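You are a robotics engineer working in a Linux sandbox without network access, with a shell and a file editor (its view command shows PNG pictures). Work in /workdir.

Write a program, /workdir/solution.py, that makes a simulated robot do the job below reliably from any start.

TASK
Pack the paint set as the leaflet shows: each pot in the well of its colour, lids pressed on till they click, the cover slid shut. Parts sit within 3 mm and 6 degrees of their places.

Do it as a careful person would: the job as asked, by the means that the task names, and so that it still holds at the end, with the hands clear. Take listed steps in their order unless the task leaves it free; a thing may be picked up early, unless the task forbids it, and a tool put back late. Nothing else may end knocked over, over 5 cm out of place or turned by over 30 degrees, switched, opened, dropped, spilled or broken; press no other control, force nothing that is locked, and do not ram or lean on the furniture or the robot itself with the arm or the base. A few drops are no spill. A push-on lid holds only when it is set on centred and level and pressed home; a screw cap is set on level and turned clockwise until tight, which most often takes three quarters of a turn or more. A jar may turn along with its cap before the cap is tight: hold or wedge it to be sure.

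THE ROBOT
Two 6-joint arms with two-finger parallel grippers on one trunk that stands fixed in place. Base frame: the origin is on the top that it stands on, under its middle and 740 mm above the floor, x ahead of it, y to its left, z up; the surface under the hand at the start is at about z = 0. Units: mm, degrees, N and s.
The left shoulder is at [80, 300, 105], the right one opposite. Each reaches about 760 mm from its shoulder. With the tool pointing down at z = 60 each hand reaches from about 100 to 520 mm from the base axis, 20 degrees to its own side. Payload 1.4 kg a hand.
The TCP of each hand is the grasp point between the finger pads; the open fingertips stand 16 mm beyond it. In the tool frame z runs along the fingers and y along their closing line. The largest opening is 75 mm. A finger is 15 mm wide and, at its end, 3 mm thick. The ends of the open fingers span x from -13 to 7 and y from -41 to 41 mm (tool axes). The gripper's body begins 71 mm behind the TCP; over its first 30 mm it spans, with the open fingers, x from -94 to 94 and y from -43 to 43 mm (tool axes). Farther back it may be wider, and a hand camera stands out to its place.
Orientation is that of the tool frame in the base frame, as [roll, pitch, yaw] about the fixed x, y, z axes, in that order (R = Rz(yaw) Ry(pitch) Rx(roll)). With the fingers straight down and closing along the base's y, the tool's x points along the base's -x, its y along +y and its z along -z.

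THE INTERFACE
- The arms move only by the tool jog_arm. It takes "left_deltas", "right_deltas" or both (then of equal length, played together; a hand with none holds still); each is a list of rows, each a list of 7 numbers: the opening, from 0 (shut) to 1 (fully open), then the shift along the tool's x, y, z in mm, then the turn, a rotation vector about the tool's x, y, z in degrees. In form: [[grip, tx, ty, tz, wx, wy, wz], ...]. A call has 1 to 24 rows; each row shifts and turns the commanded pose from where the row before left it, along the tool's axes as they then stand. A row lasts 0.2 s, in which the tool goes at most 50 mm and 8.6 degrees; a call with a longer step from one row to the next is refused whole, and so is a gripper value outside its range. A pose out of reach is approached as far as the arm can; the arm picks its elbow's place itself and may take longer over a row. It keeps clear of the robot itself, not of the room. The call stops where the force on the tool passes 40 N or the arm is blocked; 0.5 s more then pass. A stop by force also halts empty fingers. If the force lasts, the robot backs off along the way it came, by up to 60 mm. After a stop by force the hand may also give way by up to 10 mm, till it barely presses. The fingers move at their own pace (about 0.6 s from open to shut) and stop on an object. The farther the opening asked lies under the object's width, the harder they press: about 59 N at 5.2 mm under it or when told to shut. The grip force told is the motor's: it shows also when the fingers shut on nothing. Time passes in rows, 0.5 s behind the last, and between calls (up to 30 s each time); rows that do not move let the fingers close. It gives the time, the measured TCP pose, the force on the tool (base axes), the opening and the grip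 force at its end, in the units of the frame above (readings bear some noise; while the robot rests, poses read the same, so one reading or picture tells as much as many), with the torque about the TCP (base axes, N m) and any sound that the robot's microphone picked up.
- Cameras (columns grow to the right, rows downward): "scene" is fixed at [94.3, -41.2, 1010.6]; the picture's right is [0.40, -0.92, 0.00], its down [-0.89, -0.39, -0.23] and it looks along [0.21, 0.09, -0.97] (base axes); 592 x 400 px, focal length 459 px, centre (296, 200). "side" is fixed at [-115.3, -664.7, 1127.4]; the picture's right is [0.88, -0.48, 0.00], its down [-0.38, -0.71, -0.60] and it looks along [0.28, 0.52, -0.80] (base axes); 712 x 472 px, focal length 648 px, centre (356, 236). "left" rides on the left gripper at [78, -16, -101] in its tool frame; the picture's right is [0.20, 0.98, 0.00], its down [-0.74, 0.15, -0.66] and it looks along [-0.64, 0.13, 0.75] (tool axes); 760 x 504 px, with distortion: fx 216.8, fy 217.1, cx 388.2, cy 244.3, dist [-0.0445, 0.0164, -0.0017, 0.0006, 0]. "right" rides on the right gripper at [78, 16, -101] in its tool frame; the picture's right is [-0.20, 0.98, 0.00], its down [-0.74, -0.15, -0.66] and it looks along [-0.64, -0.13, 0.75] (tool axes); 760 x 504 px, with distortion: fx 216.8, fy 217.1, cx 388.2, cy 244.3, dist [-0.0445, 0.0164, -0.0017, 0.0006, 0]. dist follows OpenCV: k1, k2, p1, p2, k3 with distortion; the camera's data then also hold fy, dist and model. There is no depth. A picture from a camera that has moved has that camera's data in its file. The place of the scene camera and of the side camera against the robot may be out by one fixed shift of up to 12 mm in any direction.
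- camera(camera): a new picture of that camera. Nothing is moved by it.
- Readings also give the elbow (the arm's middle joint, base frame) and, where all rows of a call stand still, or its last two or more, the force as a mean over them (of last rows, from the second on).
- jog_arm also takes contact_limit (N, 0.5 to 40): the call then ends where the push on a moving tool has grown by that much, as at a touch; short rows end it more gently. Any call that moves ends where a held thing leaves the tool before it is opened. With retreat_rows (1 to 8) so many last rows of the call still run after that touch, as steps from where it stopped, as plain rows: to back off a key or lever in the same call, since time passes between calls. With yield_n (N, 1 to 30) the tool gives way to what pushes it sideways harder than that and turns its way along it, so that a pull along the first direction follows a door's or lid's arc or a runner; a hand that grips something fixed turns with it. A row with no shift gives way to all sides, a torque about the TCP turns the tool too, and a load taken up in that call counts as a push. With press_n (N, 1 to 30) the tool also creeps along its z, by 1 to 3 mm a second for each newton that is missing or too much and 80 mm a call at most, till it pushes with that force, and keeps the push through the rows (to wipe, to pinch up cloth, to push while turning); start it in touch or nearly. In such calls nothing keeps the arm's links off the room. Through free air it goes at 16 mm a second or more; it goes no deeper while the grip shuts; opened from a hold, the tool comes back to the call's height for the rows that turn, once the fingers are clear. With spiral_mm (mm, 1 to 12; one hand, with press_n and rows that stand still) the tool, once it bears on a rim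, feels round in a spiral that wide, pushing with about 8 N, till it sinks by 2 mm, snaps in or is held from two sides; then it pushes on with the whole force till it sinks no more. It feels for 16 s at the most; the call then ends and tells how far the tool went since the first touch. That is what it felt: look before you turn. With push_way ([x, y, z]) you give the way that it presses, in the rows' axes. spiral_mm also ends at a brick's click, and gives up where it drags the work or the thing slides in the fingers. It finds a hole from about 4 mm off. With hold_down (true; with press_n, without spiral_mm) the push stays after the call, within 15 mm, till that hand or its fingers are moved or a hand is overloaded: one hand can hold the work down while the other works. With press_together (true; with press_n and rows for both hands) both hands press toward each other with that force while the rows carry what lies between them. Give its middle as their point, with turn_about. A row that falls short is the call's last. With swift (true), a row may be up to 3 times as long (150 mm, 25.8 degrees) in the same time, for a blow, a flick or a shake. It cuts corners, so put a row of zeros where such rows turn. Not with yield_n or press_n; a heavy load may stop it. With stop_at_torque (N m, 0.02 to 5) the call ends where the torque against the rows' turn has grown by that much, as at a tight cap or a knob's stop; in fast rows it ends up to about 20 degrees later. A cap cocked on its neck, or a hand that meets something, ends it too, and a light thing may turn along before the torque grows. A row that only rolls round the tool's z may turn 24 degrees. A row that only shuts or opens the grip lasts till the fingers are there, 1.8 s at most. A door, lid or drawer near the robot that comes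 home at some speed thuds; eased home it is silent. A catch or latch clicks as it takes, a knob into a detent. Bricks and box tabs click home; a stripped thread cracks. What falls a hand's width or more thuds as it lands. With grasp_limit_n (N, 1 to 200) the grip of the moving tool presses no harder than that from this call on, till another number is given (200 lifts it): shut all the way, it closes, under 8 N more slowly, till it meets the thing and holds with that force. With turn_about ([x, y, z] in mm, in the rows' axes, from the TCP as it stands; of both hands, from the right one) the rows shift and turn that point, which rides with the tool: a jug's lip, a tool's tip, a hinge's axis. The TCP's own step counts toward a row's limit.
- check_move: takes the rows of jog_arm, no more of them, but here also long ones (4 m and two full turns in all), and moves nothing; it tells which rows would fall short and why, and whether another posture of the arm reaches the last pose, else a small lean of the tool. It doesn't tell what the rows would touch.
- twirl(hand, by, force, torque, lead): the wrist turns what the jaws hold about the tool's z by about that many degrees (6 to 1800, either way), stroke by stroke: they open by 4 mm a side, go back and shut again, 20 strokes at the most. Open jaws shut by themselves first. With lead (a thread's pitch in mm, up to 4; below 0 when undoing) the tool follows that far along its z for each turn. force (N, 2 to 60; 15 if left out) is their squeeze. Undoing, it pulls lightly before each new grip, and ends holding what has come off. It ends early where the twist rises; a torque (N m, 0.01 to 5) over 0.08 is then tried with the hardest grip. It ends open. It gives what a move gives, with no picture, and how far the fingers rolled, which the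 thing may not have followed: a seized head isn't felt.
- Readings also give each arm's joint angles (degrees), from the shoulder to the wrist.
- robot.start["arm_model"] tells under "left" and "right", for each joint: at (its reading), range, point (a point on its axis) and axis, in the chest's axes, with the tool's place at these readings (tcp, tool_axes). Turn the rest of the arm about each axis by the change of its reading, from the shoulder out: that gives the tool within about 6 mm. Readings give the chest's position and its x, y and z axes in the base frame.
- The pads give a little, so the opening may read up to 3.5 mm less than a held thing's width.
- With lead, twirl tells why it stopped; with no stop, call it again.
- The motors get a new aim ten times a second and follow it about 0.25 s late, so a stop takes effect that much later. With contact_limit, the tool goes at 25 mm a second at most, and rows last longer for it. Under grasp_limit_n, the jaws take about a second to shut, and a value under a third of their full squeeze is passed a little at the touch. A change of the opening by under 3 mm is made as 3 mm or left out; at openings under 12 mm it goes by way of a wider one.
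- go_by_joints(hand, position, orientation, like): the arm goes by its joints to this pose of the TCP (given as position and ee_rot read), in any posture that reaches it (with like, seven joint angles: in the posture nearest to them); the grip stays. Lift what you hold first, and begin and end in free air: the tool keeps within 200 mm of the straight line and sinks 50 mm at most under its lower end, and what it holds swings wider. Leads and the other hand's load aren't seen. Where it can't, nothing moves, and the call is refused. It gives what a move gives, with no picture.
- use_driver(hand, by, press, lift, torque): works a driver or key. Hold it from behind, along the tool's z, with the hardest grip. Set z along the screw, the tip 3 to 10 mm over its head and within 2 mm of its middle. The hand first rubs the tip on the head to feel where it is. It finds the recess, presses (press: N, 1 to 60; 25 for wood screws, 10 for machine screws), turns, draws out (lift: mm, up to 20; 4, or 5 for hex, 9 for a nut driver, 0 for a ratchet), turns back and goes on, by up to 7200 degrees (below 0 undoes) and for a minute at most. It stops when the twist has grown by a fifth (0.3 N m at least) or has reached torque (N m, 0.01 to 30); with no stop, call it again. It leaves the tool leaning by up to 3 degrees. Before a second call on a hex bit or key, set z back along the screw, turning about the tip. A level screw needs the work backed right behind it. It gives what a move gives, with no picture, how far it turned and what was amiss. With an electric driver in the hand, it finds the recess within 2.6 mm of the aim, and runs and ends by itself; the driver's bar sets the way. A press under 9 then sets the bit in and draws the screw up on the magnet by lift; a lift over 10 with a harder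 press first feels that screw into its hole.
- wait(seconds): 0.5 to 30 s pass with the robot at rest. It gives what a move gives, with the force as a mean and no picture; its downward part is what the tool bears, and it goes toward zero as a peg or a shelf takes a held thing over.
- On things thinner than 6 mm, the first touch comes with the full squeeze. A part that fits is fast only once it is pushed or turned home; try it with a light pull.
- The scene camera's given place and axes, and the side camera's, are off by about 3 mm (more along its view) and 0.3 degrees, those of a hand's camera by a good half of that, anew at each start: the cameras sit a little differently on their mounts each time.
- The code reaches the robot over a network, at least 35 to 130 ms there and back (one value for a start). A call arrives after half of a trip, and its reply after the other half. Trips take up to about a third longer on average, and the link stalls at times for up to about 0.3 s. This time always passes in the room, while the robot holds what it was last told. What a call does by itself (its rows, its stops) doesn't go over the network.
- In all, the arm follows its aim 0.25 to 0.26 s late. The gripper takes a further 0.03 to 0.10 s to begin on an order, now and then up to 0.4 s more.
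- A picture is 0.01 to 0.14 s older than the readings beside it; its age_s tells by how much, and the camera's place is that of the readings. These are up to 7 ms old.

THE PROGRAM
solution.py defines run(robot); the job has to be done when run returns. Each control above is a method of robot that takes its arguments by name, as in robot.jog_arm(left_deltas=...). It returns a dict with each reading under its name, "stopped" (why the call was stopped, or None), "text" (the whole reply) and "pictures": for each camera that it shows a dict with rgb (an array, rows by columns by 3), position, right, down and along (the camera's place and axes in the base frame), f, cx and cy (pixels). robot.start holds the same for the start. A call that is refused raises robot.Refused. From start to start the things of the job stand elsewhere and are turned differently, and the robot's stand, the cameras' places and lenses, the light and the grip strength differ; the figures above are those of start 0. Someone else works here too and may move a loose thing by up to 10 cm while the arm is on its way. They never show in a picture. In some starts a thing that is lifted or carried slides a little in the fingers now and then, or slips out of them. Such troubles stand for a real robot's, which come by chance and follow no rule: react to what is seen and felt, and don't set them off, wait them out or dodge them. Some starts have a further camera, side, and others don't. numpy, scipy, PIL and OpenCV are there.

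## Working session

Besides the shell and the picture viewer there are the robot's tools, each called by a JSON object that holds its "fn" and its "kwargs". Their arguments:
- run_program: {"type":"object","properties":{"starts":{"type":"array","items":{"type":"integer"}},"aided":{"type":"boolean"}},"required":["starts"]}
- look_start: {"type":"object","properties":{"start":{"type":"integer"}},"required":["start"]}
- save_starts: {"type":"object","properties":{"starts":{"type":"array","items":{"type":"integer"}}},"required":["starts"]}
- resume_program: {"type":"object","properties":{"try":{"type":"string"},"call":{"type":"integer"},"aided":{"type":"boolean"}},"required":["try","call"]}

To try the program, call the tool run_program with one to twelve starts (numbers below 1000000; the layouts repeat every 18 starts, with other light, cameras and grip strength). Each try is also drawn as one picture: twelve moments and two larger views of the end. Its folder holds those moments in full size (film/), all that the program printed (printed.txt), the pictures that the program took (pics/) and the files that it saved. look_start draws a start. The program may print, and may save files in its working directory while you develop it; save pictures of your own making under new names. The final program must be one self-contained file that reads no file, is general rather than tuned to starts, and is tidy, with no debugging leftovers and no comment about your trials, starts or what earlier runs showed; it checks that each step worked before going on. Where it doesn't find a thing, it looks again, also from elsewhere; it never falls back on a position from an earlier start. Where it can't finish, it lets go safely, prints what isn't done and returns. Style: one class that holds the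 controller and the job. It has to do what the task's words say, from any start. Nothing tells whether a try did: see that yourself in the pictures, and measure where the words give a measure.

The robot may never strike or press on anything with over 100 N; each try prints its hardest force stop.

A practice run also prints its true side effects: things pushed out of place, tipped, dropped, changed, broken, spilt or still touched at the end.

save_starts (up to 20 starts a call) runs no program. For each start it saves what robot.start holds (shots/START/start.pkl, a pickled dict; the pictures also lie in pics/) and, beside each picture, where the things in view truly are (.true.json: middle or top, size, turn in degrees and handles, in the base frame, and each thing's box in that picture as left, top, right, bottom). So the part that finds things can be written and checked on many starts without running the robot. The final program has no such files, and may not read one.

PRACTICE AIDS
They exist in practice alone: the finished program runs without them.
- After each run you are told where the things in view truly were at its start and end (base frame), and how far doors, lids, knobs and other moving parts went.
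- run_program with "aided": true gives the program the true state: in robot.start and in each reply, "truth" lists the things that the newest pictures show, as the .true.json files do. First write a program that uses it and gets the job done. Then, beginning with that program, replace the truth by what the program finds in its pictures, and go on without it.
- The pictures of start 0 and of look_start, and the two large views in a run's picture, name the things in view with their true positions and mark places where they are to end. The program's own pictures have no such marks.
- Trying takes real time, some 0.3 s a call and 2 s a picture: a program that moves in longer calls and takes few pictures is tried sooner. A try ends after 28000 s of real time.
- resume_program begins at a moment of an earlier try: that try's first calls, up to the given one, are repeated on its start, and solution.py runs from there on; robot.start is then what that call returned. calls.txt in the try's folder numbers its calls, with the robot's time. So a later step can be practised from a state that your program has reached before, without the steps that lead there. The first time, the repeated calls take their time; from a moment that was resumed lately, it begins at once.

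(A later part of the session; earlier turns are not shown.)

```bash
cd /workdir && wc -l src/*.py w/dev2.py w/exp10.py w/exp12.py && cat src/p0_head.py src/p1_geom.py src/p2_shapes.py
```

```text
    8 src/p0_head.py
  179 src/p1_geom.py
  190 src/p2_shapes.py
  214 src/p3_vision.py
  351 src/p4_robot.py
   56 w/dev2.py
   48 w/exp10.py
   41 w/exp12.py
 1087 total
"""Packs the paint set: dividers, pots, brush, lids and cover, in the leaflet's order."""
from types import SimpleNamespace as Record

import cv2
import numpy as np
from scipy.optimize import least_squares
from scipy.spatial import ConvexHull
from scipy.spatial.transform import Rotation


# ---------------------------------------------------------------- rigid motions

def turn(axis, degrees):
    """Rotation about axis 0, 1 or 2 as a 4 x 4 pose; an array of angles gives an array of poses."""
    angle = np.radians(degrees)
    i, j = (axis + 1) % 3, (axis + 2) % 3
    pose = np.tile(np.eye(4), np.shape(angle) + (1, 1))
    pose[..., i, i] = pose[..., j, j] = np.cos(angle)
    pose[..., j, i] = np.sin(angle)
    pose[..., i, j] = -np.sin(angle)
    return pose


def at(x=0.0, y=0.0, z=0.0, yaw=0.0):
    """Level pose, or poses, at a place."""
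    x, y, z, yaw = np.broadcast_arrays(x, y, z, yaw)
    pose = turn(2, yaw)
    pose[..., :3, 3] = np.stack([x, y, z], -1)
    return pose


def motion(six):
    """Pose, or poses, from a shift in mm and a rotation vector in degrees."""
    six = np.asarray(six, float)
    pose = at(six[..., 0], six[..., 1], six[..., 2])
    pose[..., :3, :3] = Rotation.from_rotvec(six[..., 3:], degrees=True).as_matrix()
    return pose


def six_of(pose):
    return np.concatenate([pose[..., :3, 3], Rotation.from_matrix(pose[..., :3, :3]).as_rotvec(degrees=True)], -1)


def inv(pose):
    return np.linalg.inv(pose)


def apply(pose, points):
    return np.asarray(points, float) @ np.swapaxes(pose[..., :3, :3], -1, -2) + pose[..., None, :3, 3]


def raised(pose, height):
    return at(z=height) @ pose


def spread_of(*sigmas):
    """Covariance of a pose from its uncertainty along and about three axes."""
    return np.diag(np.square(np.array(sigmas, float)))


def spread_at(pose, spread):
    """The same uncertainty, told for a frame that is fixed at pose in the first one."""
    rates = six_of(inv(pose) @ motion(np.eye(6) * 0.01) @ pose).T / 0.01
    return rates @ spread @ rates.T


def yaw_of(pose):
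    return np.degrees(np.arctan2(pose[..., 1, 0], pose[..., 0, 0]))


def tilt_of(pose):
    return np.degrees(np.arccos(np.clip(pose[..., 2, 2], -1, 1)))


def levelled(pose, z=0.0):
    return at(pose[0, 3], pose[1, 3], z, yaw_of(pose))


def gap(a, b):
    """Horizontal distance between poses."""
    return np.linalg.norm(a[..., :2, 3] - b[..., :2, 3], axis=-1)


def wrap(degrees):
    return (degrees + 180) % 360 - 180


def grid(*axes):
    return np.stack([g.ravel() for g in np.meshgrid(*axes, indexing="ij")], -1).astype(float)


# ---------------------------------------------------------------- arm kinematics

DOWN = np.diag([-1.0, 1.0, -1.0, 1.0])


def hold_at(x, y, z, heading, lean):
    """Tool pose that has its pads on a point; the camera looks along heading and the fingers lean that way."""
    return at(x, y, z, heading) @ DOWN @ turn(1, -np.asarray(lean, float)) @ at(z=-10)


def read_pose(reply, name):
    pose = at(*reply[name + "_position"])
    pose[:3, :3] = Rotation.from_euler("xyz", reply[name + "_ee_rot"], degrees=True).as_matrix()
    return pose


def arm_links(start, name):
    """Link lengths and joint ranges of an arm: a swivel, three hinges, a wrist swing and a roll."""
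    model, chest, used = start["arm_model"][name], np.array(start["chest position"]), [0, 1, 3, 4, 5, 6]
    points, axes = np.array(model["point"])[used] + chest, np.array(model["axis"])[used]
    tool = at(*(model["tcp"] + chest))
    tool[:3, :3] = Rotation.from_matrix(np.transpose(model["tool_axes"])).as_matrix()
    wrist = points[5] + axes[5] * ((points[4] - points[5]) @ axes[5])
    links = Record(base=points[0, :2], shoulder=(np.linalg.norm(points[1, :2] - points[0, :2]), points[1, 2]),
                   upper=np.linalg.norm(points[2] - points[1]), fore=np.linalg.norm(points[3] - points[2]),
                   drop=np.linalg.norm(wrist - points[3]), crank=apply(inv(tool), [wrist])[0])
    angles = joint_angles(links, tool)
    sense = np.sign([axes[0, 2], *axes[1:4, 1], axes[4, 0], axes[5, 2]])
    travel = np.array(model["range"])[used] - np.array(model["at"])[used, None]
    links.limits = np.sort(angles[:, None] + sense[:, None] * travel, axis=1)
    return links


def joint_frames(links, angles):
    """Poses of the shoulder, elbow, forearm's end, wrist and tool."""
    a = np.moveaxis(np.asarray(angles, float), -1, 0)
    shoulder = at(*links.base, 0, a[0]) @ at(links.shoulder[0], 0, links.shoulder[1]) @ turn(1, a[1])
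    elbow = shoulder @ at(links.upper) @ turn(1, a[2])
    end = elbow @ at(links.fore) @ turn(1, a[3])
    wrist = end @ at(z=-links.drop) @ turn(0, a[4])
    return shoulder, elbow, end, wrist, wrist @ turn(2, a[5]) @ DOWN @ at(*-links.crank)


def tool_pose(links, angles):
    return joint_frames(links, angles)[-1]


def joint_angles(links, pose):
    """Elbow-up joint angles in degrees for tool poses; NaN beyond the arm's length."""
    wrist = pose[..., :3, :3] @ links.crank + pose[..., :3, 3]
    dx, dy = wrist[..., 0] - links.base[0], wrist[..., 1] - links.base[1]
    swivel = np.arctan2(dy, dx)
    m = turn(2, -np.degrees(swivel)) @ pose @ DOWN
    pitch = np.arctan2(m[..., 0, 2], m[..., 2, 2])
    swing = np.arcsin(np.clip(-m[..., 1, 2], -1, 1))
    roll = np.arctan2(m[..., 1, 0], m[..., 1, 1])
    out = np.hypot(dx, dy) + links.drop * np.sin(pitch) - links.shoulder[0]
    up = wrist[..., 2] + links.drop * np.cos(pitch) - links.shoulder[1]
    cosine = (out ** 2 + up ** 2 - links.upper ** 2 - links.fore ** 2) / (2 * links.upper * links.fore)
    elbow = np.where(np.abs(cosine) < 1, np.arccos(np.clip(cosine, -1, 1)), np.nan)
    lift = -np.arctan2(up, out) - np.arctan2(links.fore * np.sin(elbow), links.upper + links.fore * np.cos(elbow))
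    return np.degrees(np.stack([swivel, lift, elbow, pitch - lift - elbow, swing, roll], -1))


def room(links, angles):
    """Degrees left to the nearest joint limit, with a stretched elbow counted as one; negative when out of reach."""
    low = np.maximum(links.limits[:, 0], [-180, -180, 12, -180, -180, -180])
    return np.nan_to_num(np.minimum(angles - low, links.limits[:, 1] - angles), nan=-99).min(-1)


def bearing(links, pose):
    """Direction in degrees from an arm's base to a pose."""
    return np.degrees(np.arctan2(pose[..., 1, 3] - links.base[1], pose[..., 0, 3] - links.base[0]))


def arc(links, start, goal, share, height, dip):
    """Tool poses on a way round the arm's base that rises by height and draws in by dip; a level load stays level."""
    ends = np.array([start, goal])
    swivel = bearing(links, ends)
    heading = np.degrees(np.arctan2(-ends[:, 0, 1], ends[:, 1, 1]))
    rest = inv(at(*ends[:, :3, 3].T, heading)) @ ends
    values = np.column_stack([swivel, np.linalg.norm(ends[:, :2, 3] - links.base, axis=1), ends[:, 2, 3],
                              wrap(heading - swivel)])
    swivel, radius, z, heading = (values[0] + np.outer(share, values[1] - values[0])).T
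    bulge = np.minimum(1, 1.6 * np.sin(np.pi * share))
    radius = radius - bulge * np.clip(radius - 190, 0, dip)
    poses = at(*links.base, 0, swivel) @ at(radius, 0, z + bulge * height, heading)
    return poses @ rest[0] @ motion(np.outer(share, six_of(inv(rest[0]) @ rest[1])))


def sag(angles):
    """Degrees by which the links bend under their weight, unseen by the motors."""
    lift, fore, pitch = np.moveaxis(np.radians(np.cumsum(angles[..., 1:4], -1)), -1, 0)
    zero = np.zeros_like(lift)
    return np.stack([zero, np.cos(lift) + 0.25 * np.cos(fore) - 0.3 * np.sin(pitch),
                     0.25 * np.cos(fore) - 0.3 * np.sin(pitch), -0.7 * np.sin(pitch), zero, zero], -1)


# ---------------------------------------------------------------- shapes

TABLE, WHITE, DARK, WOOD, BROWN, ORANGE, RED, YELLOW, GREEN, BLUE, PURPLE, OTHER, UNSEEN, AROUND = range(14)
PAINTS = {"red": RED, "yellow": YELLOW, "green": GREEN, "blue": BLUE}
FLOOR, WELL_FLOOR, LEDGE, SHELF, RIM = 10.0, 4.0, 29.0, 44.0, 53.0
WELL_X, WELL_Y = (-64.5, -21.5, 21.5, 64.5), 20.0
SLOT_X, SLOT_Y = (-43.0, 0.0, 43.0), -16.0
BRUSH_Y = -37.0


def solid(corners, colour=DARK):
    """Convex body; a face is a row of outward normal and offset."""
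    corners = np.asarray(corners, float)
    return Record(corners=corners, faces=np.unique(ConvexHull(corners).equations.round(6), axis=0), colour=colour)


def box(xs, ys, zs, colour=WOOD):
    return solid(grid(xs, ys, zs), colour)


def circle(radius, z, count=14):
    return apply(turn(2, np.arange(count) * 360 / count), [[radius, 0, z]])[:, 0]


def drum(radius, low, high, colour, top_radius=None):
    return solid(np.vstack([circle(radius, low), circle(top_radius or radius, high)]), colour)


def moved(pose, solids):
    back = inv(pose)
    return [Record(corners=apply(pose, s.corners), faces=s.faces @ back, colour=s.colour) for s in solids]


def line(*corners, step=4.0):
    """Edge samples along a polyline: rows of a point, the stretch it stands for, and a radius (0 for a sharp edge)."""
    rows = []
    for a, b in zip(np.array(corners[:-1], float), np.array(corners[1:], float)):
        length = np.linalg.norm(b - a)
        count = max(2, round(length / step))
        rows += [[*(a + (b - a) * (k + 0.5) / count), *(b - a) / count, 0.0] for k in range(count)]
    return np.array(rows)


def ring(radius, z, count=36):
    points = circle(radius, z, count)
    return np.column_stack([points, np.cross([0, 0, 2 * np.pi / count], points), np.zeros(count)])


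def flanks(radius, low, high, step=2.5):
    """Samples of the two outlines of a cylinder about z, which depend on where it is seen from."""
    rows = line((0, 0, low), (0, 0, high), step=step)
    return np.vstack([rows + np.eye(7)[6] * side * radius for side in (-1, 1)])


def moved_edges(pose, edges):
    return np.column_stack([apply(pose, edges[:, :3]), edges[:, 3:6] @ pose[:3, :3].T, edges[:, 6]])


def shape_of(solids, edges, colour, period):
    """A model: period is the turn in degrees after which it looks the same, 0 for a round thing."""
    corners = np.vstack([s.corners for s in solids])
    return Record(solids=solids, edges=np.vstack(edges), colour=colour, period=period,
                  low=corners.min(0), high=corners.max(0))


def case_shape():
    """The case: x points to its open end and y to the side of the wells."""
    solids = [box((-88, 88), (-58, 58), (0, FLOOR)), box((-95, -88), (-65, 65), (0, RIM)),
              box((88, 95), (-62, 62), (0, SHELF))]
    edges = [line((66, -65, RIM), (-95, -65, RIM), (-95, 65, RIM), (66, 65, RIM), (66, 57.8, RIM), (-87.8, 57.8, RIM),
                  (-87.8, -57.8, RIM), (66, -57.8, RIM), (66, -65, RIM)),
             line((66, -57.8, SHELF), (87.85, -57.8, SHELF), (87.85, 57.8, SHELF), (66, 57.8, SHELF)),
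             line((95, -60, SHELF), (95, 60, SHELF)),
             line((-95, -65, 0), (95, -65, 0), (95, 65, 0), (-95, 65, 0), (-95, -65, 0), step=8)]
    for s in (-1, 1):
        solids += [box((-95, 66), (s * 58, s * 65), (0, RIM)), box((66, 95), (s * 58, s * 62), (0, SHELF)),
                   box((66, 95), (s * 62, s * 65), (0, 49)), box((-88, 88), (s * 55, s * 58), (0, LEDGE)),
                   box((s * 85, s * 88), (-58, 58), (0, LEDGE))]
        edges += [line((68, s * y, 49.1), (95, s * y, 49.1)) for y in (62.1, 65)]
        edges += [line((s * 95, y, 2), (s * 95, y, SHELF), step=7) for y in (-65, 65)]
        for z in (FLOOR, LEDGE):
            edges += [line((x - 17, s * 54.9, z), (x + 17, s * 54.9, z), step=6) for x in WELL_X]
            edges += [line((s * 84.9, a, z), (s * 84.9, b, z), step=6) for a, b in ((-50, -20), (-12, 50))]
        for side in (-2.3, 2.3):
            edges += [line((x + side, s * 54.9, 12), (x + side, s * 54.9, 27)) for x in SLOT_X]
            edges += [line((s * 84.9, SLOT_Y + side, 12), (s * 84.9, SLOT_Y + side, 27))]
    for x, colour in zip(WELL_X, PAINTS.values()):
        solids += moved(at(x, WELL_Y), [drum(15, FLOOR - 1, FLOOR + 0.1, colour)])
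        edges += [moved_edges(at(x, WELL_Y), ring(15.7, FLOOR, 24))]
    return shape_of(solids, edges, WOOD, 360)


def divider_shape(half, notches, colour):
    """A strip along x; a notch in its top is given by its middle and its half width."""
    stops = [-half] + [x + s * wide for x, wide in notches for s in (-1, 1)] + [half]
    solids = [box(span, (-2, 2), (0, 11 if k % 2 else 22), colour) for k, span in enumerate(zip(stops, stops[1:]))]
    edges = [line((s * half, y, 2), (s * half, y, 22), step=2) for s in (-1, 1) for y in (-2.1, 2.1)]
    for a, b in zip(stops[::2], stops[1::2]):
        edges += [line((a, y, 22), (b, y, 22), step=3) for y in (-2.15, 2.15)]
        edges += [line((x, -1.5, 22), (x, 1.5, 22), step=0.7) for x in (a, b)]
    return shape_of(solids, edges, colour, 180 if len(notches) > 1 else 360)


def rack_shape():
    """The plate that holds the dividers; its origin lies under the long one."""
    outline = line((-97, -116, 10), (97, -116, 10), (97, 12, 10), (-97, 12, 10), (-97, -116, 10), step=5)
    return shape_of([box((-97, 97), (-116, 12), (0, 10), BROWN)], [outline], BROWN, 360)


def pot_shape(colour):
    solids = [drum(15, 0, 25, colour), drum(14.2, 25, 31.1, WHITE), drum(12.5, 31, 32, colour)]
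    edges = [ring(15, 0), ring(14.25, 24.8), ring(14.45, 31.1), ring(12.55, 32), flanks(15, 2, 23)]
    return shape_of(solids, edges, colour, 0)


def lid_shape():
    return shape_of([drum(16, 0, 10, WHITE)], [ring(16.05, 0), ring(16.05, 10, 48), flanks(16, 1, 9)], WHITE, 0)


def brush_shape():
    """The brush lies along x with its bristles ahead."""
    lying = at(z=6) @ turn(1, 90)
    solids = [drum(5.8, -75, 28.5, PURPLE), drum(5.6, 28.5, 50.5, OTHER), drum(5.8, 50.5, 76, WOOD, 2.5)]
    edges = [flanks(5.9, -69, 49, 3), ring(5.9, 28.5, 20), ring(5.8, 50.5, 20), ring(3.8, -75.5, 16), ring(1.8, 75.5, 8)]
    return shape_of(moved(lying, solids), [moved_edges(lying, e) for e in edges], PURPLE, 360)


def cover_shape():
    solids = [box((-93, 93), (-61, 61), (0, 3.8)), box((-6.2, 6.2), (-20, 20), (3.8, 19))]
    canopy = [(-50 + 31 * np.cos(a), 11 + 24 * np.sin(a), z) for a in np.linspace(0, np.pi, 7) for z in (3, 3.9)]
    solids += [solid(apply(at(yaw=yaw), canopy), RED) for yaw in (0, 180)]
    edges = [line(*[(x * a, y * b, z) for a, b in ((1, 1), (-1, 1), (-1, -1), (1, -1), (1, 1))], step=3)
             for x, y, z in ((93, 61, 3.8), (93, 61, 0), (6.4, 20.1, 19))]
    return shape_of(solids, edges, WOOD, 180)


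def finger_shape(width):
    """The two fingers in the tool frame at an opening."""
    solids, edges = [], []
    for s in (-1, 1):
        y = s * width / 2
        solids += [solid([(x, y + s * thick, z) for z, xs, most in ((16, (-7, 7), 2.5), (-57, (-56, 7), 22))
                          for x in xs for thick in (0, most)])]
        edges += [line((8, y + s * 1.2, 12), (6.4, y + s * 9.8, -22), step=2),
                  line((-9.5, y, 12), (-31.5, y, -22), step=2)]
    return shape_of(solids, edges, DARK, 360)


def hand_balls(width):
    """Balls that fill the fingers, palm, camera and wrist, as rows of a centre in the tool frame and a radius."""
    balls = [(x, s * (width / 2 + thick / 2), z, thick / 2)
             for z, back, thick in ((15, -6, 2.5), (8, -11, 3.5), (0, -17, 5), (-10, -23, 7), (-22, -30, 10), (-38, -38, 17))
             for x in np.linspace(back, 7 - thick / 2, 3) for s in (-1, 1)]
    balls += [(x, y, -80, 22) for x in (-70, -40, -10) for y in (-38, 0, 38)]
    balls += [(45, 0, -115, 22), (82, -16, -115, 24), (82, 16, -115, 24)]
    return np.array(balls + [(-44, 0, z, 42) for z in (-125, -165, -205, -245)])


def joined(shape, parts):
    """A shape together with other shapes at poses in its frame."""
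    solids = shape.solids + [s for other, pose in parts for s in moved(pose, other.solids)]
    edges = [shape.edges] + [moved_edges(pose, other.edges) for other, pose in parts]
    return shape_of(solids, edges, shape.colour, shape.period)


def entry_depths(eye, rays, solids, shrink=0.0):
    """For each solid and ray, how many ray lengths from the eye the ray enters it; infinity where it misses."""
    depths = np.full((len(solids) + 1, len(rays)), np.inf)
    for row, body in zip(depths, solids):
        rate = rays @ body.faces[:, :3].T + 1e-12
        crossing = -(body.faces @ [*eye, 1] + shrink) / rate
        enter, leave = np.where(rate < 0, crossing, 0).max(1), np.where(rate > 0, crossing, np.inf).min(1)
        row[enter < leave] = enter[enter < leave]
    return depths


def hidden(eye, points, solids):
    return entry_depths(eye, points - eye, solids, 0.3).min(0) < 1


def clearance(points, solids, within=40.0):
    """Distance of points from the nearest solid, negative inside; capped at within."""
    flat = points.reshape(-1, 3)
    least = np.full(len(flat), within)
    for body in solids:
        near = np.flatnonzero(((flat > body.corners.min(0) - within) & (flat < body.corners.max(0) + within)).all(1))
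        least[near] = np.minimum(least[near], (flat[near] @ body.faces[:, :3].T + body.faces[:, 3]).max(1))
    return least.reshape(points.shape[:-1])
```

```bash
cd /workdir && cat src/p3_vision.py
```

```text
# ---------------------------------------------------------------- pictures

def camera_pose(picture):
    pose = at(*picture["position"])
    pose[:3, :3] = Rotation.from_matrix(np.column_stack([picture[k] for k in ("right", "down", "along")])).as_matrix()
    return pose


def view_of(picture, pose, hand=()):
    """A picture with its camera's pose and a colour label for each pixel; the solids in hand are masked out."""
    rgb = np.asarray(picture["rgb"], np.float32)
    shift = 0.0 if "dist" in picture else -0.5
    view = Record(pose=pose, eye=pose[:3, 3], rgb=cv2.GaussianBlur(rgb, (0, 0), 0.7), size=np.array(rgb.shape[1::-1]),
                  focal=np.array([picture["f"], picture.get("fy", picture["f"])]),
                  centre=np.array([picture["cx"], picture["cy"]]) + shift,
                  dist=np.array(picture.get("dist", np.zeros(5)), float))
    mask = np.zeros(rgb.shape[:2], np.uint8)
    for body in hand:
        cv2.fillConvexPoly(mask, cv2.convexHull(project(view, body.corners)[0].round().astype(np.int32)), 1)
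    view.labels = np.where(cv2.dilate(mask, np.ones((5, 5))), UNSEEN, colour_labels(view)).astype(np.uint8)
    return view


def project(view, points):
    """Pixels of points in the base frame, and whether they lie in the picture."""
    local = (points - view.eye) @ view.pose[:3, :3]
    depth = np.maximum(local[..., 2], 1.0)
    x, y = np.clip(local[..., 0] / depth, -3, 3), np.clip(local[..., 1] / depth, -3, 3)
    k1, k2, p1, p2, k3 = view.dist
    r2 = x * x + y * y
    gain = 1 + r2 * (k1 + r2 * (k2 + r2 * k3))
    bent = x * gain + 2 * p1 * x * y + p2 * (r2 + 2 * x * x), y * gain + 2 * p2 * x * y + p1 * (r2 + 2 * y * y)
    pixels = np.stack(bent, -1) * view.focal + view.centre
    return pixels, (local[..., 2] > 10) & (r2 < 4.5) & ((pixels > 2) & (pixels < view.size - 3)).all(-1)


def labels_at(view, points):
    pixels, inside = project(view, points)
    index = np.where(inside[..., None], pixels + 0.5, 0).astype(int)
    return np.where(inside, view.labels[index[..., 1], index[..., 0]], UNSEEN)


def colour_labels(view):
    """Colour classes after a white balance on the grey table; white is told from it by local brightness."""
    pixels, inside = project(view, grid(range(0, 480, 6), range(-600, 500, 6), [0]))
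    samples = view.rgb[pixels[inside, 1].astype(int), pixels[inside, 0].astype(int)]
    samples = samples[(np.ptp(samples, axis=1) < 0.2 * samples.max(1)) & (samples.max(1) > 70)]
    grey = np.median(samples, 0) if len(samples) > 30 else np.full(3, 135.0)
    hue, sat, value = cv2.split(cv2.cvtColor(view.rgb / grey.astype(np.float32), cv2.COLOR_RGB2HSV))
    neutral = (sat < 0.17) | (sat * value < 0.07)
    step = 9 if view.dist.any() else 4
    coarse = np.where(neutral & (value > 0.55), value, 1.0)[::step, ::step]
    local = cv2.resize(cv2.medianBlur(np.clip(coarse * 100, 0, 255).astype(np.uint8), 17), tuple(view.size)) / 100
    rules = [(neutral & (value > 1.2 * local), WHITE), (neutral & (value > 0.5 * local), TABLE), (neutral, DARK),
             ((hue < 11) | (hue > 335), RED), ((hue < 26.5) & (sat > 0.52), ORANGE),
             ((hue < 26.5) & (value < 0.75), BROWN), ((hue < 39) | ((hue < 65) & (sat < 0.4)), WOOD),
             (hue < 65, YELLOW), (hue < 150, GREEN), (hue < 195, OTHER), (hue < 245, BLUE), (hue < 310, PURPLE)]
    return np.select(*zip(*rules), OTHER)


def swatches(shape, eye):
    """What colours a shape shows to an eye in its own frame: points, labels, and a table that scores what is seen."""
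    random = np.random.default_rng(0)
    aims = [random.uniform(shape.low - (7, 7, 0), shape.high + (7, 7, 0), (260, 3))]
    aims += [random.dirichlet(np.full(len(s.corners), 0.3), 14) @ s.corners
             for s in shape.solids if s.colour != shape.colour]
    aims += [random.uniform(shape.low, shape.high, (40, 3)) * keep + bound * (1 - keep) + out * (1 - keep)
             for keep in 1 - np.eye(3)[:2] for bound, out in ((shape.low, -4), (shape.high, 4))]
    rays = np.vstack(aims) - eye
    depths = entry_depths(eye, rays, shape.solids)
    hit = np.isfinite(depths.min(0))
    colours = np.array([s.colour for s in shape.solids] + [AROUND])
    labels = np.where(hit, colours[depths.argmin(0)], AROUND)
    points = eye + rays * np.where(hit, depths.min(0), 1.0)[:, None]
    scores = np.eye(AROUND + 1)
    scores[AROUND] = 0.6
    scores[AROUND, [TABLE, shape.colour]] = 1.0, 0.0
    scores[:, [DARK, UNSEEN]] = 0.45
    return points[labels != OTHER], labels[labels != OTHER], scores


def colour_match(view, poses, points, labels, scores):
    """How well poses agree with the picture's colours, from 0 to 1; rare colours count for more."""
    weights = np.bincount(labels)[labels] ** -0.6
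    return scores[labels, labels_at(view, apply(poses, points))] @ weights / weights.sum()


def best_offset(score, spread, rounds, count):
    """Cross-entropy search for the offset with the highest score, starting from a normal spread about zero."""
    random, mean, cov = np.random.default_rng(0), np.zeros(len(spread)), spread
    for _ in range(rounds):
        trials = random.multivariate_normal(mean, cov, count, method="eigh")
        elite = trials[np.argsort(score(trials))[-count // 10:]]
        mean, cov = elite.mean(0), 0.8 * np.cov(elite.T) + 0.2 * cov
    return mean


def fit_colours(view, shape, pose, spread, blockers=()):
    """The pose near a given one that best matches the picture's colours, and its score."""
    for scale in (1.0, 0.15):
        points, labels, scores = swatches(shape, apply(inv(pose), [view.eye])[0])
        free = ~hidden(view.eye, apply(pose, points), blockers)
        if free.sum() < 20:
            return pose, 0.0
        match = lambda poses: colour_match(view, poses, points[free], labels[free], scores)
        pose = pose @ motion(best_offset(lambda six: match(pose @ motion(six)), spread * scale, 6, 160))
    return pose, match(pose)


def find(view, shape, allowed, count=1):
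    """The best upright places on the table for a shape, as (score, pose); allowed filters points in the base frame."""
    size = shape.high - shape.low
    cell = np.clip(size[:2].mean() / 8, 5, 18)
    seeds = grid(np.arange(-120, 640, cell), np.arange(-900, 620, cell), [size[2] * 0.7])
    seeds = seeds[labels_at(view, seeds) == shape.colour]
    seeds = seeds[allowed(seeds)]
    if not len(seeds):
        return []
    seeds = seeds[::len(seeds) // 900 + 1]
    yaws = np.arange(0, shape.period or 1, 12)
    poses = at(seeds[:, :1], seeds[:, 1:2], 0, yaws).reshape(-1, 4, 4)
    points, labels, scores = swatches(shape, np.array([0, 0, 3000.0]))
    score = np.concatenate([colour_match(view, part, points[::2], labels[::2], scores)
                            for part in np.array_split(poses, len(poses) // 1500 + 1)])
    spread = np.diag(np.square([cell, cell, 0, 0, 0, 7 * bool(shape.period)]))
    found = []
    while len(found) < count + 2 and score.max() > 0.4:
        best = poses[score.argmax()]
        pose, value = fit_colours(view, shape, best, spread)
        found.append((value, pose))
        turned = np.abs(wrap(yaw_of(poses) - yaw_of(best))) > 40
        score[(gap(poses, best) < 0.7 * size[:2].max()) & ~turned] = 0
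    found.sort(key=lambda entry: -entry[0])
    return [entry for k, entry in enumerate(found) if all(gap(entry[1], p) > 25 for _, p in found[:k])][:count]


def visible_edges(view, shape, pose, blockers):
    """Edge samples that the camera can see: points and stretches in the shape's frame."""
    eye = apply(inv(pose), [view.eye])[0]
    points, stretch, radius = shape.edges[:, :3], shape.edges[:, 3:6], shape.edges[:, 6:]
    along = stretch / np.linalg.norm(stretch, axis=1, keepdims=True)
    across = np.cross(along, eye - points)
    distance = np.linalg.norm(across, axis=1, keepdims=True) + 1e-9
    across, share = across / distance, np.clip(radius / distance, -1, 1)
    points = points + radius * (across * np.sqrt(1 - share ** 2) + np.cross(across, along) * share)
    placed = apply(pose, points)
    seen = ~hidden(eye, points, shape.solids) & ~hidden(view.eye, placed, blockers) & (labels_at(view, placed) != UNSEEN)
    seen &= distance[:, 0] > 0.25 * np.linalg.norm(eye - points, axis=1)
    return points[seen], stretch[seen]


def edge_profiles(view, pose, points, stretch, offsets):
    """For each edge sample: the colour contrast across it at pixel offsets, its rate with the pose, and its weight."""
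    pixels = project(view, apply(pose, points))[0]
    tangent = (project(view, apply(pose, points + 0.1 * stretch))[0] - pixels) * 10
    length = np.linalg.norm(tangent, axis=1) + 1e-9
    tangent /= length[:, None]
    normal = tangent[:, ::-1] * (-1, 1)
    rates = ((project(view, apply(pose @ motion(np.eye(6) * 0.01), points))[0] - pixels) * normal).sum(-1).T / 0.01
    steps = np.concatenate([[offsets[0] - 0.5], offsets, [offsets[-1] + 0.5]])
    maps = [(pixels[:, None] + steps[:, None] * normal[:, None] + side * tangent[:, None]).astype(np.float32)
            for side in (-1.2, 0, 1.2)]
    colour = np.mean([cv2.remap(view.rgb, m, None, cv2.INTER_CUBIC, borderMode=cv2.BORDER_REPLICATE) for m in maps], 0)
    weights = np.minimum(length / 2.5, 1)
    return np.linalg.norm(colour[:, 2:] - colour[:, :-2], axis=2), rates, weights * min(1, 80 / weights.sum())


def snap_to_edges(view, shape, pose, prior, trust, blockers):
    """Draws a pose onto the nearest edges in the picture, held back by the prior pose."""
    offsets = np.arange(-6, 7) / 2
    fit = Record(pose=prior, spread=inv(trust), count=0, share=0.0, score=-np.inf)
    for _ in range(3):
        points, stretch = visible_edges(view, shape, pose, blockers)
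        if len(points) < 12:
            return fit
        contrast, rates, worth = edge_profiles(view, pose, points, stretch, offsets)
        left, middle, right = contrast[:, :-2], contrast[:, 1:-1], contrast[:, 2:]
        peaks = (middle >= left) & (middle > right) & (middle > 4)
        index = np.arange(len(points)), (peaks * np.minimum(middle, 25) * np.exp(-offsets[1:-1] ** 2 / 4)).argmax(1)
        a, b, c = left[index], middle[index], right[index]
        miss = offsets[1:-1][index[1]] + np.clip(0.25 * (a - c) / np.minimum(a - 2 * b + c, -1e-6), -0.5, 0.5)
        six, away = np.zeros(6), six_of(inv(prior) @ pose)
        for _ in range(5):
            weights = worth * peaks[index] * b / (b + 6) / (0.3 ** 2 + 0.5 * (miss - rates @ six) ** 2)
            normal = trust + rates.T @ (weights[:, None] * rates)
            six = np.linalg.solve(normal, rates.T @ (weights * miss) - trust @ away)
        pose, miss = pose @ motion(six), miss - rates @ six
    score = 3 * worth @ (peaks[index] * b / (b + 12) * np.exp(-miss ** 2)) - 0.5 * (six + away) @ trust @ (six + away)
    share = np.average(peaks[index] & (np.abs(miss) < 0.8), weights=worth)
    return Record(pose=pose, spread=inv(normal), count=len(points), share=share, score=score)


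def fit_edges(view, shape, prior, spread, blockers=(), start=None):
    """Pose of a shape from its edges, given a prior pose and its covariance in mm and degrees along the shape's axes.

    The result holds the pose, its covariance, the number of edge samples in sight and the share of them found.
    """
    trust = inv(spread + 1e-6 * np.eye(6))
    pose, roam = (prior, spread) if start is None else (start, inv(trust + np.diag([0.1, 0.1, 0.1, 0.3, 0.3, 0.3])))
    starts = [pose]
    points, stretch = visible_edges(view, shape, pose, blockers)
    if len(points) >= 12:
        contrast, rates, worth = edge_profiles(view, pose, points, stretch, np.arange(-32, 33) / 2)
        strength = cv2.GaussianBlur(contrast / (contrast + 12), (0, 0), 1.0, sigmaY=0.01)
        rows, away = np.arange(len(points)), six_of(inv(prior) @ pose)

        def score(six):
            columns = np.clip(six @ rates.T * 2 + 32.5, 0, 64).astype(int)
            return 3 * strength[rows, columns] @ worth - 0.5 * ((six + away) @ trust * (six + away)).sum(1)

        starts += [pose @ motion(best_offset(score, roam * scale, 10, 600)) for scale in (1.0, 0.3)]
    return max((snap_to_edges(view, shape, pose, prior, trust, blockers) for pose in starts), key=lambda fit: fit.score)
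```

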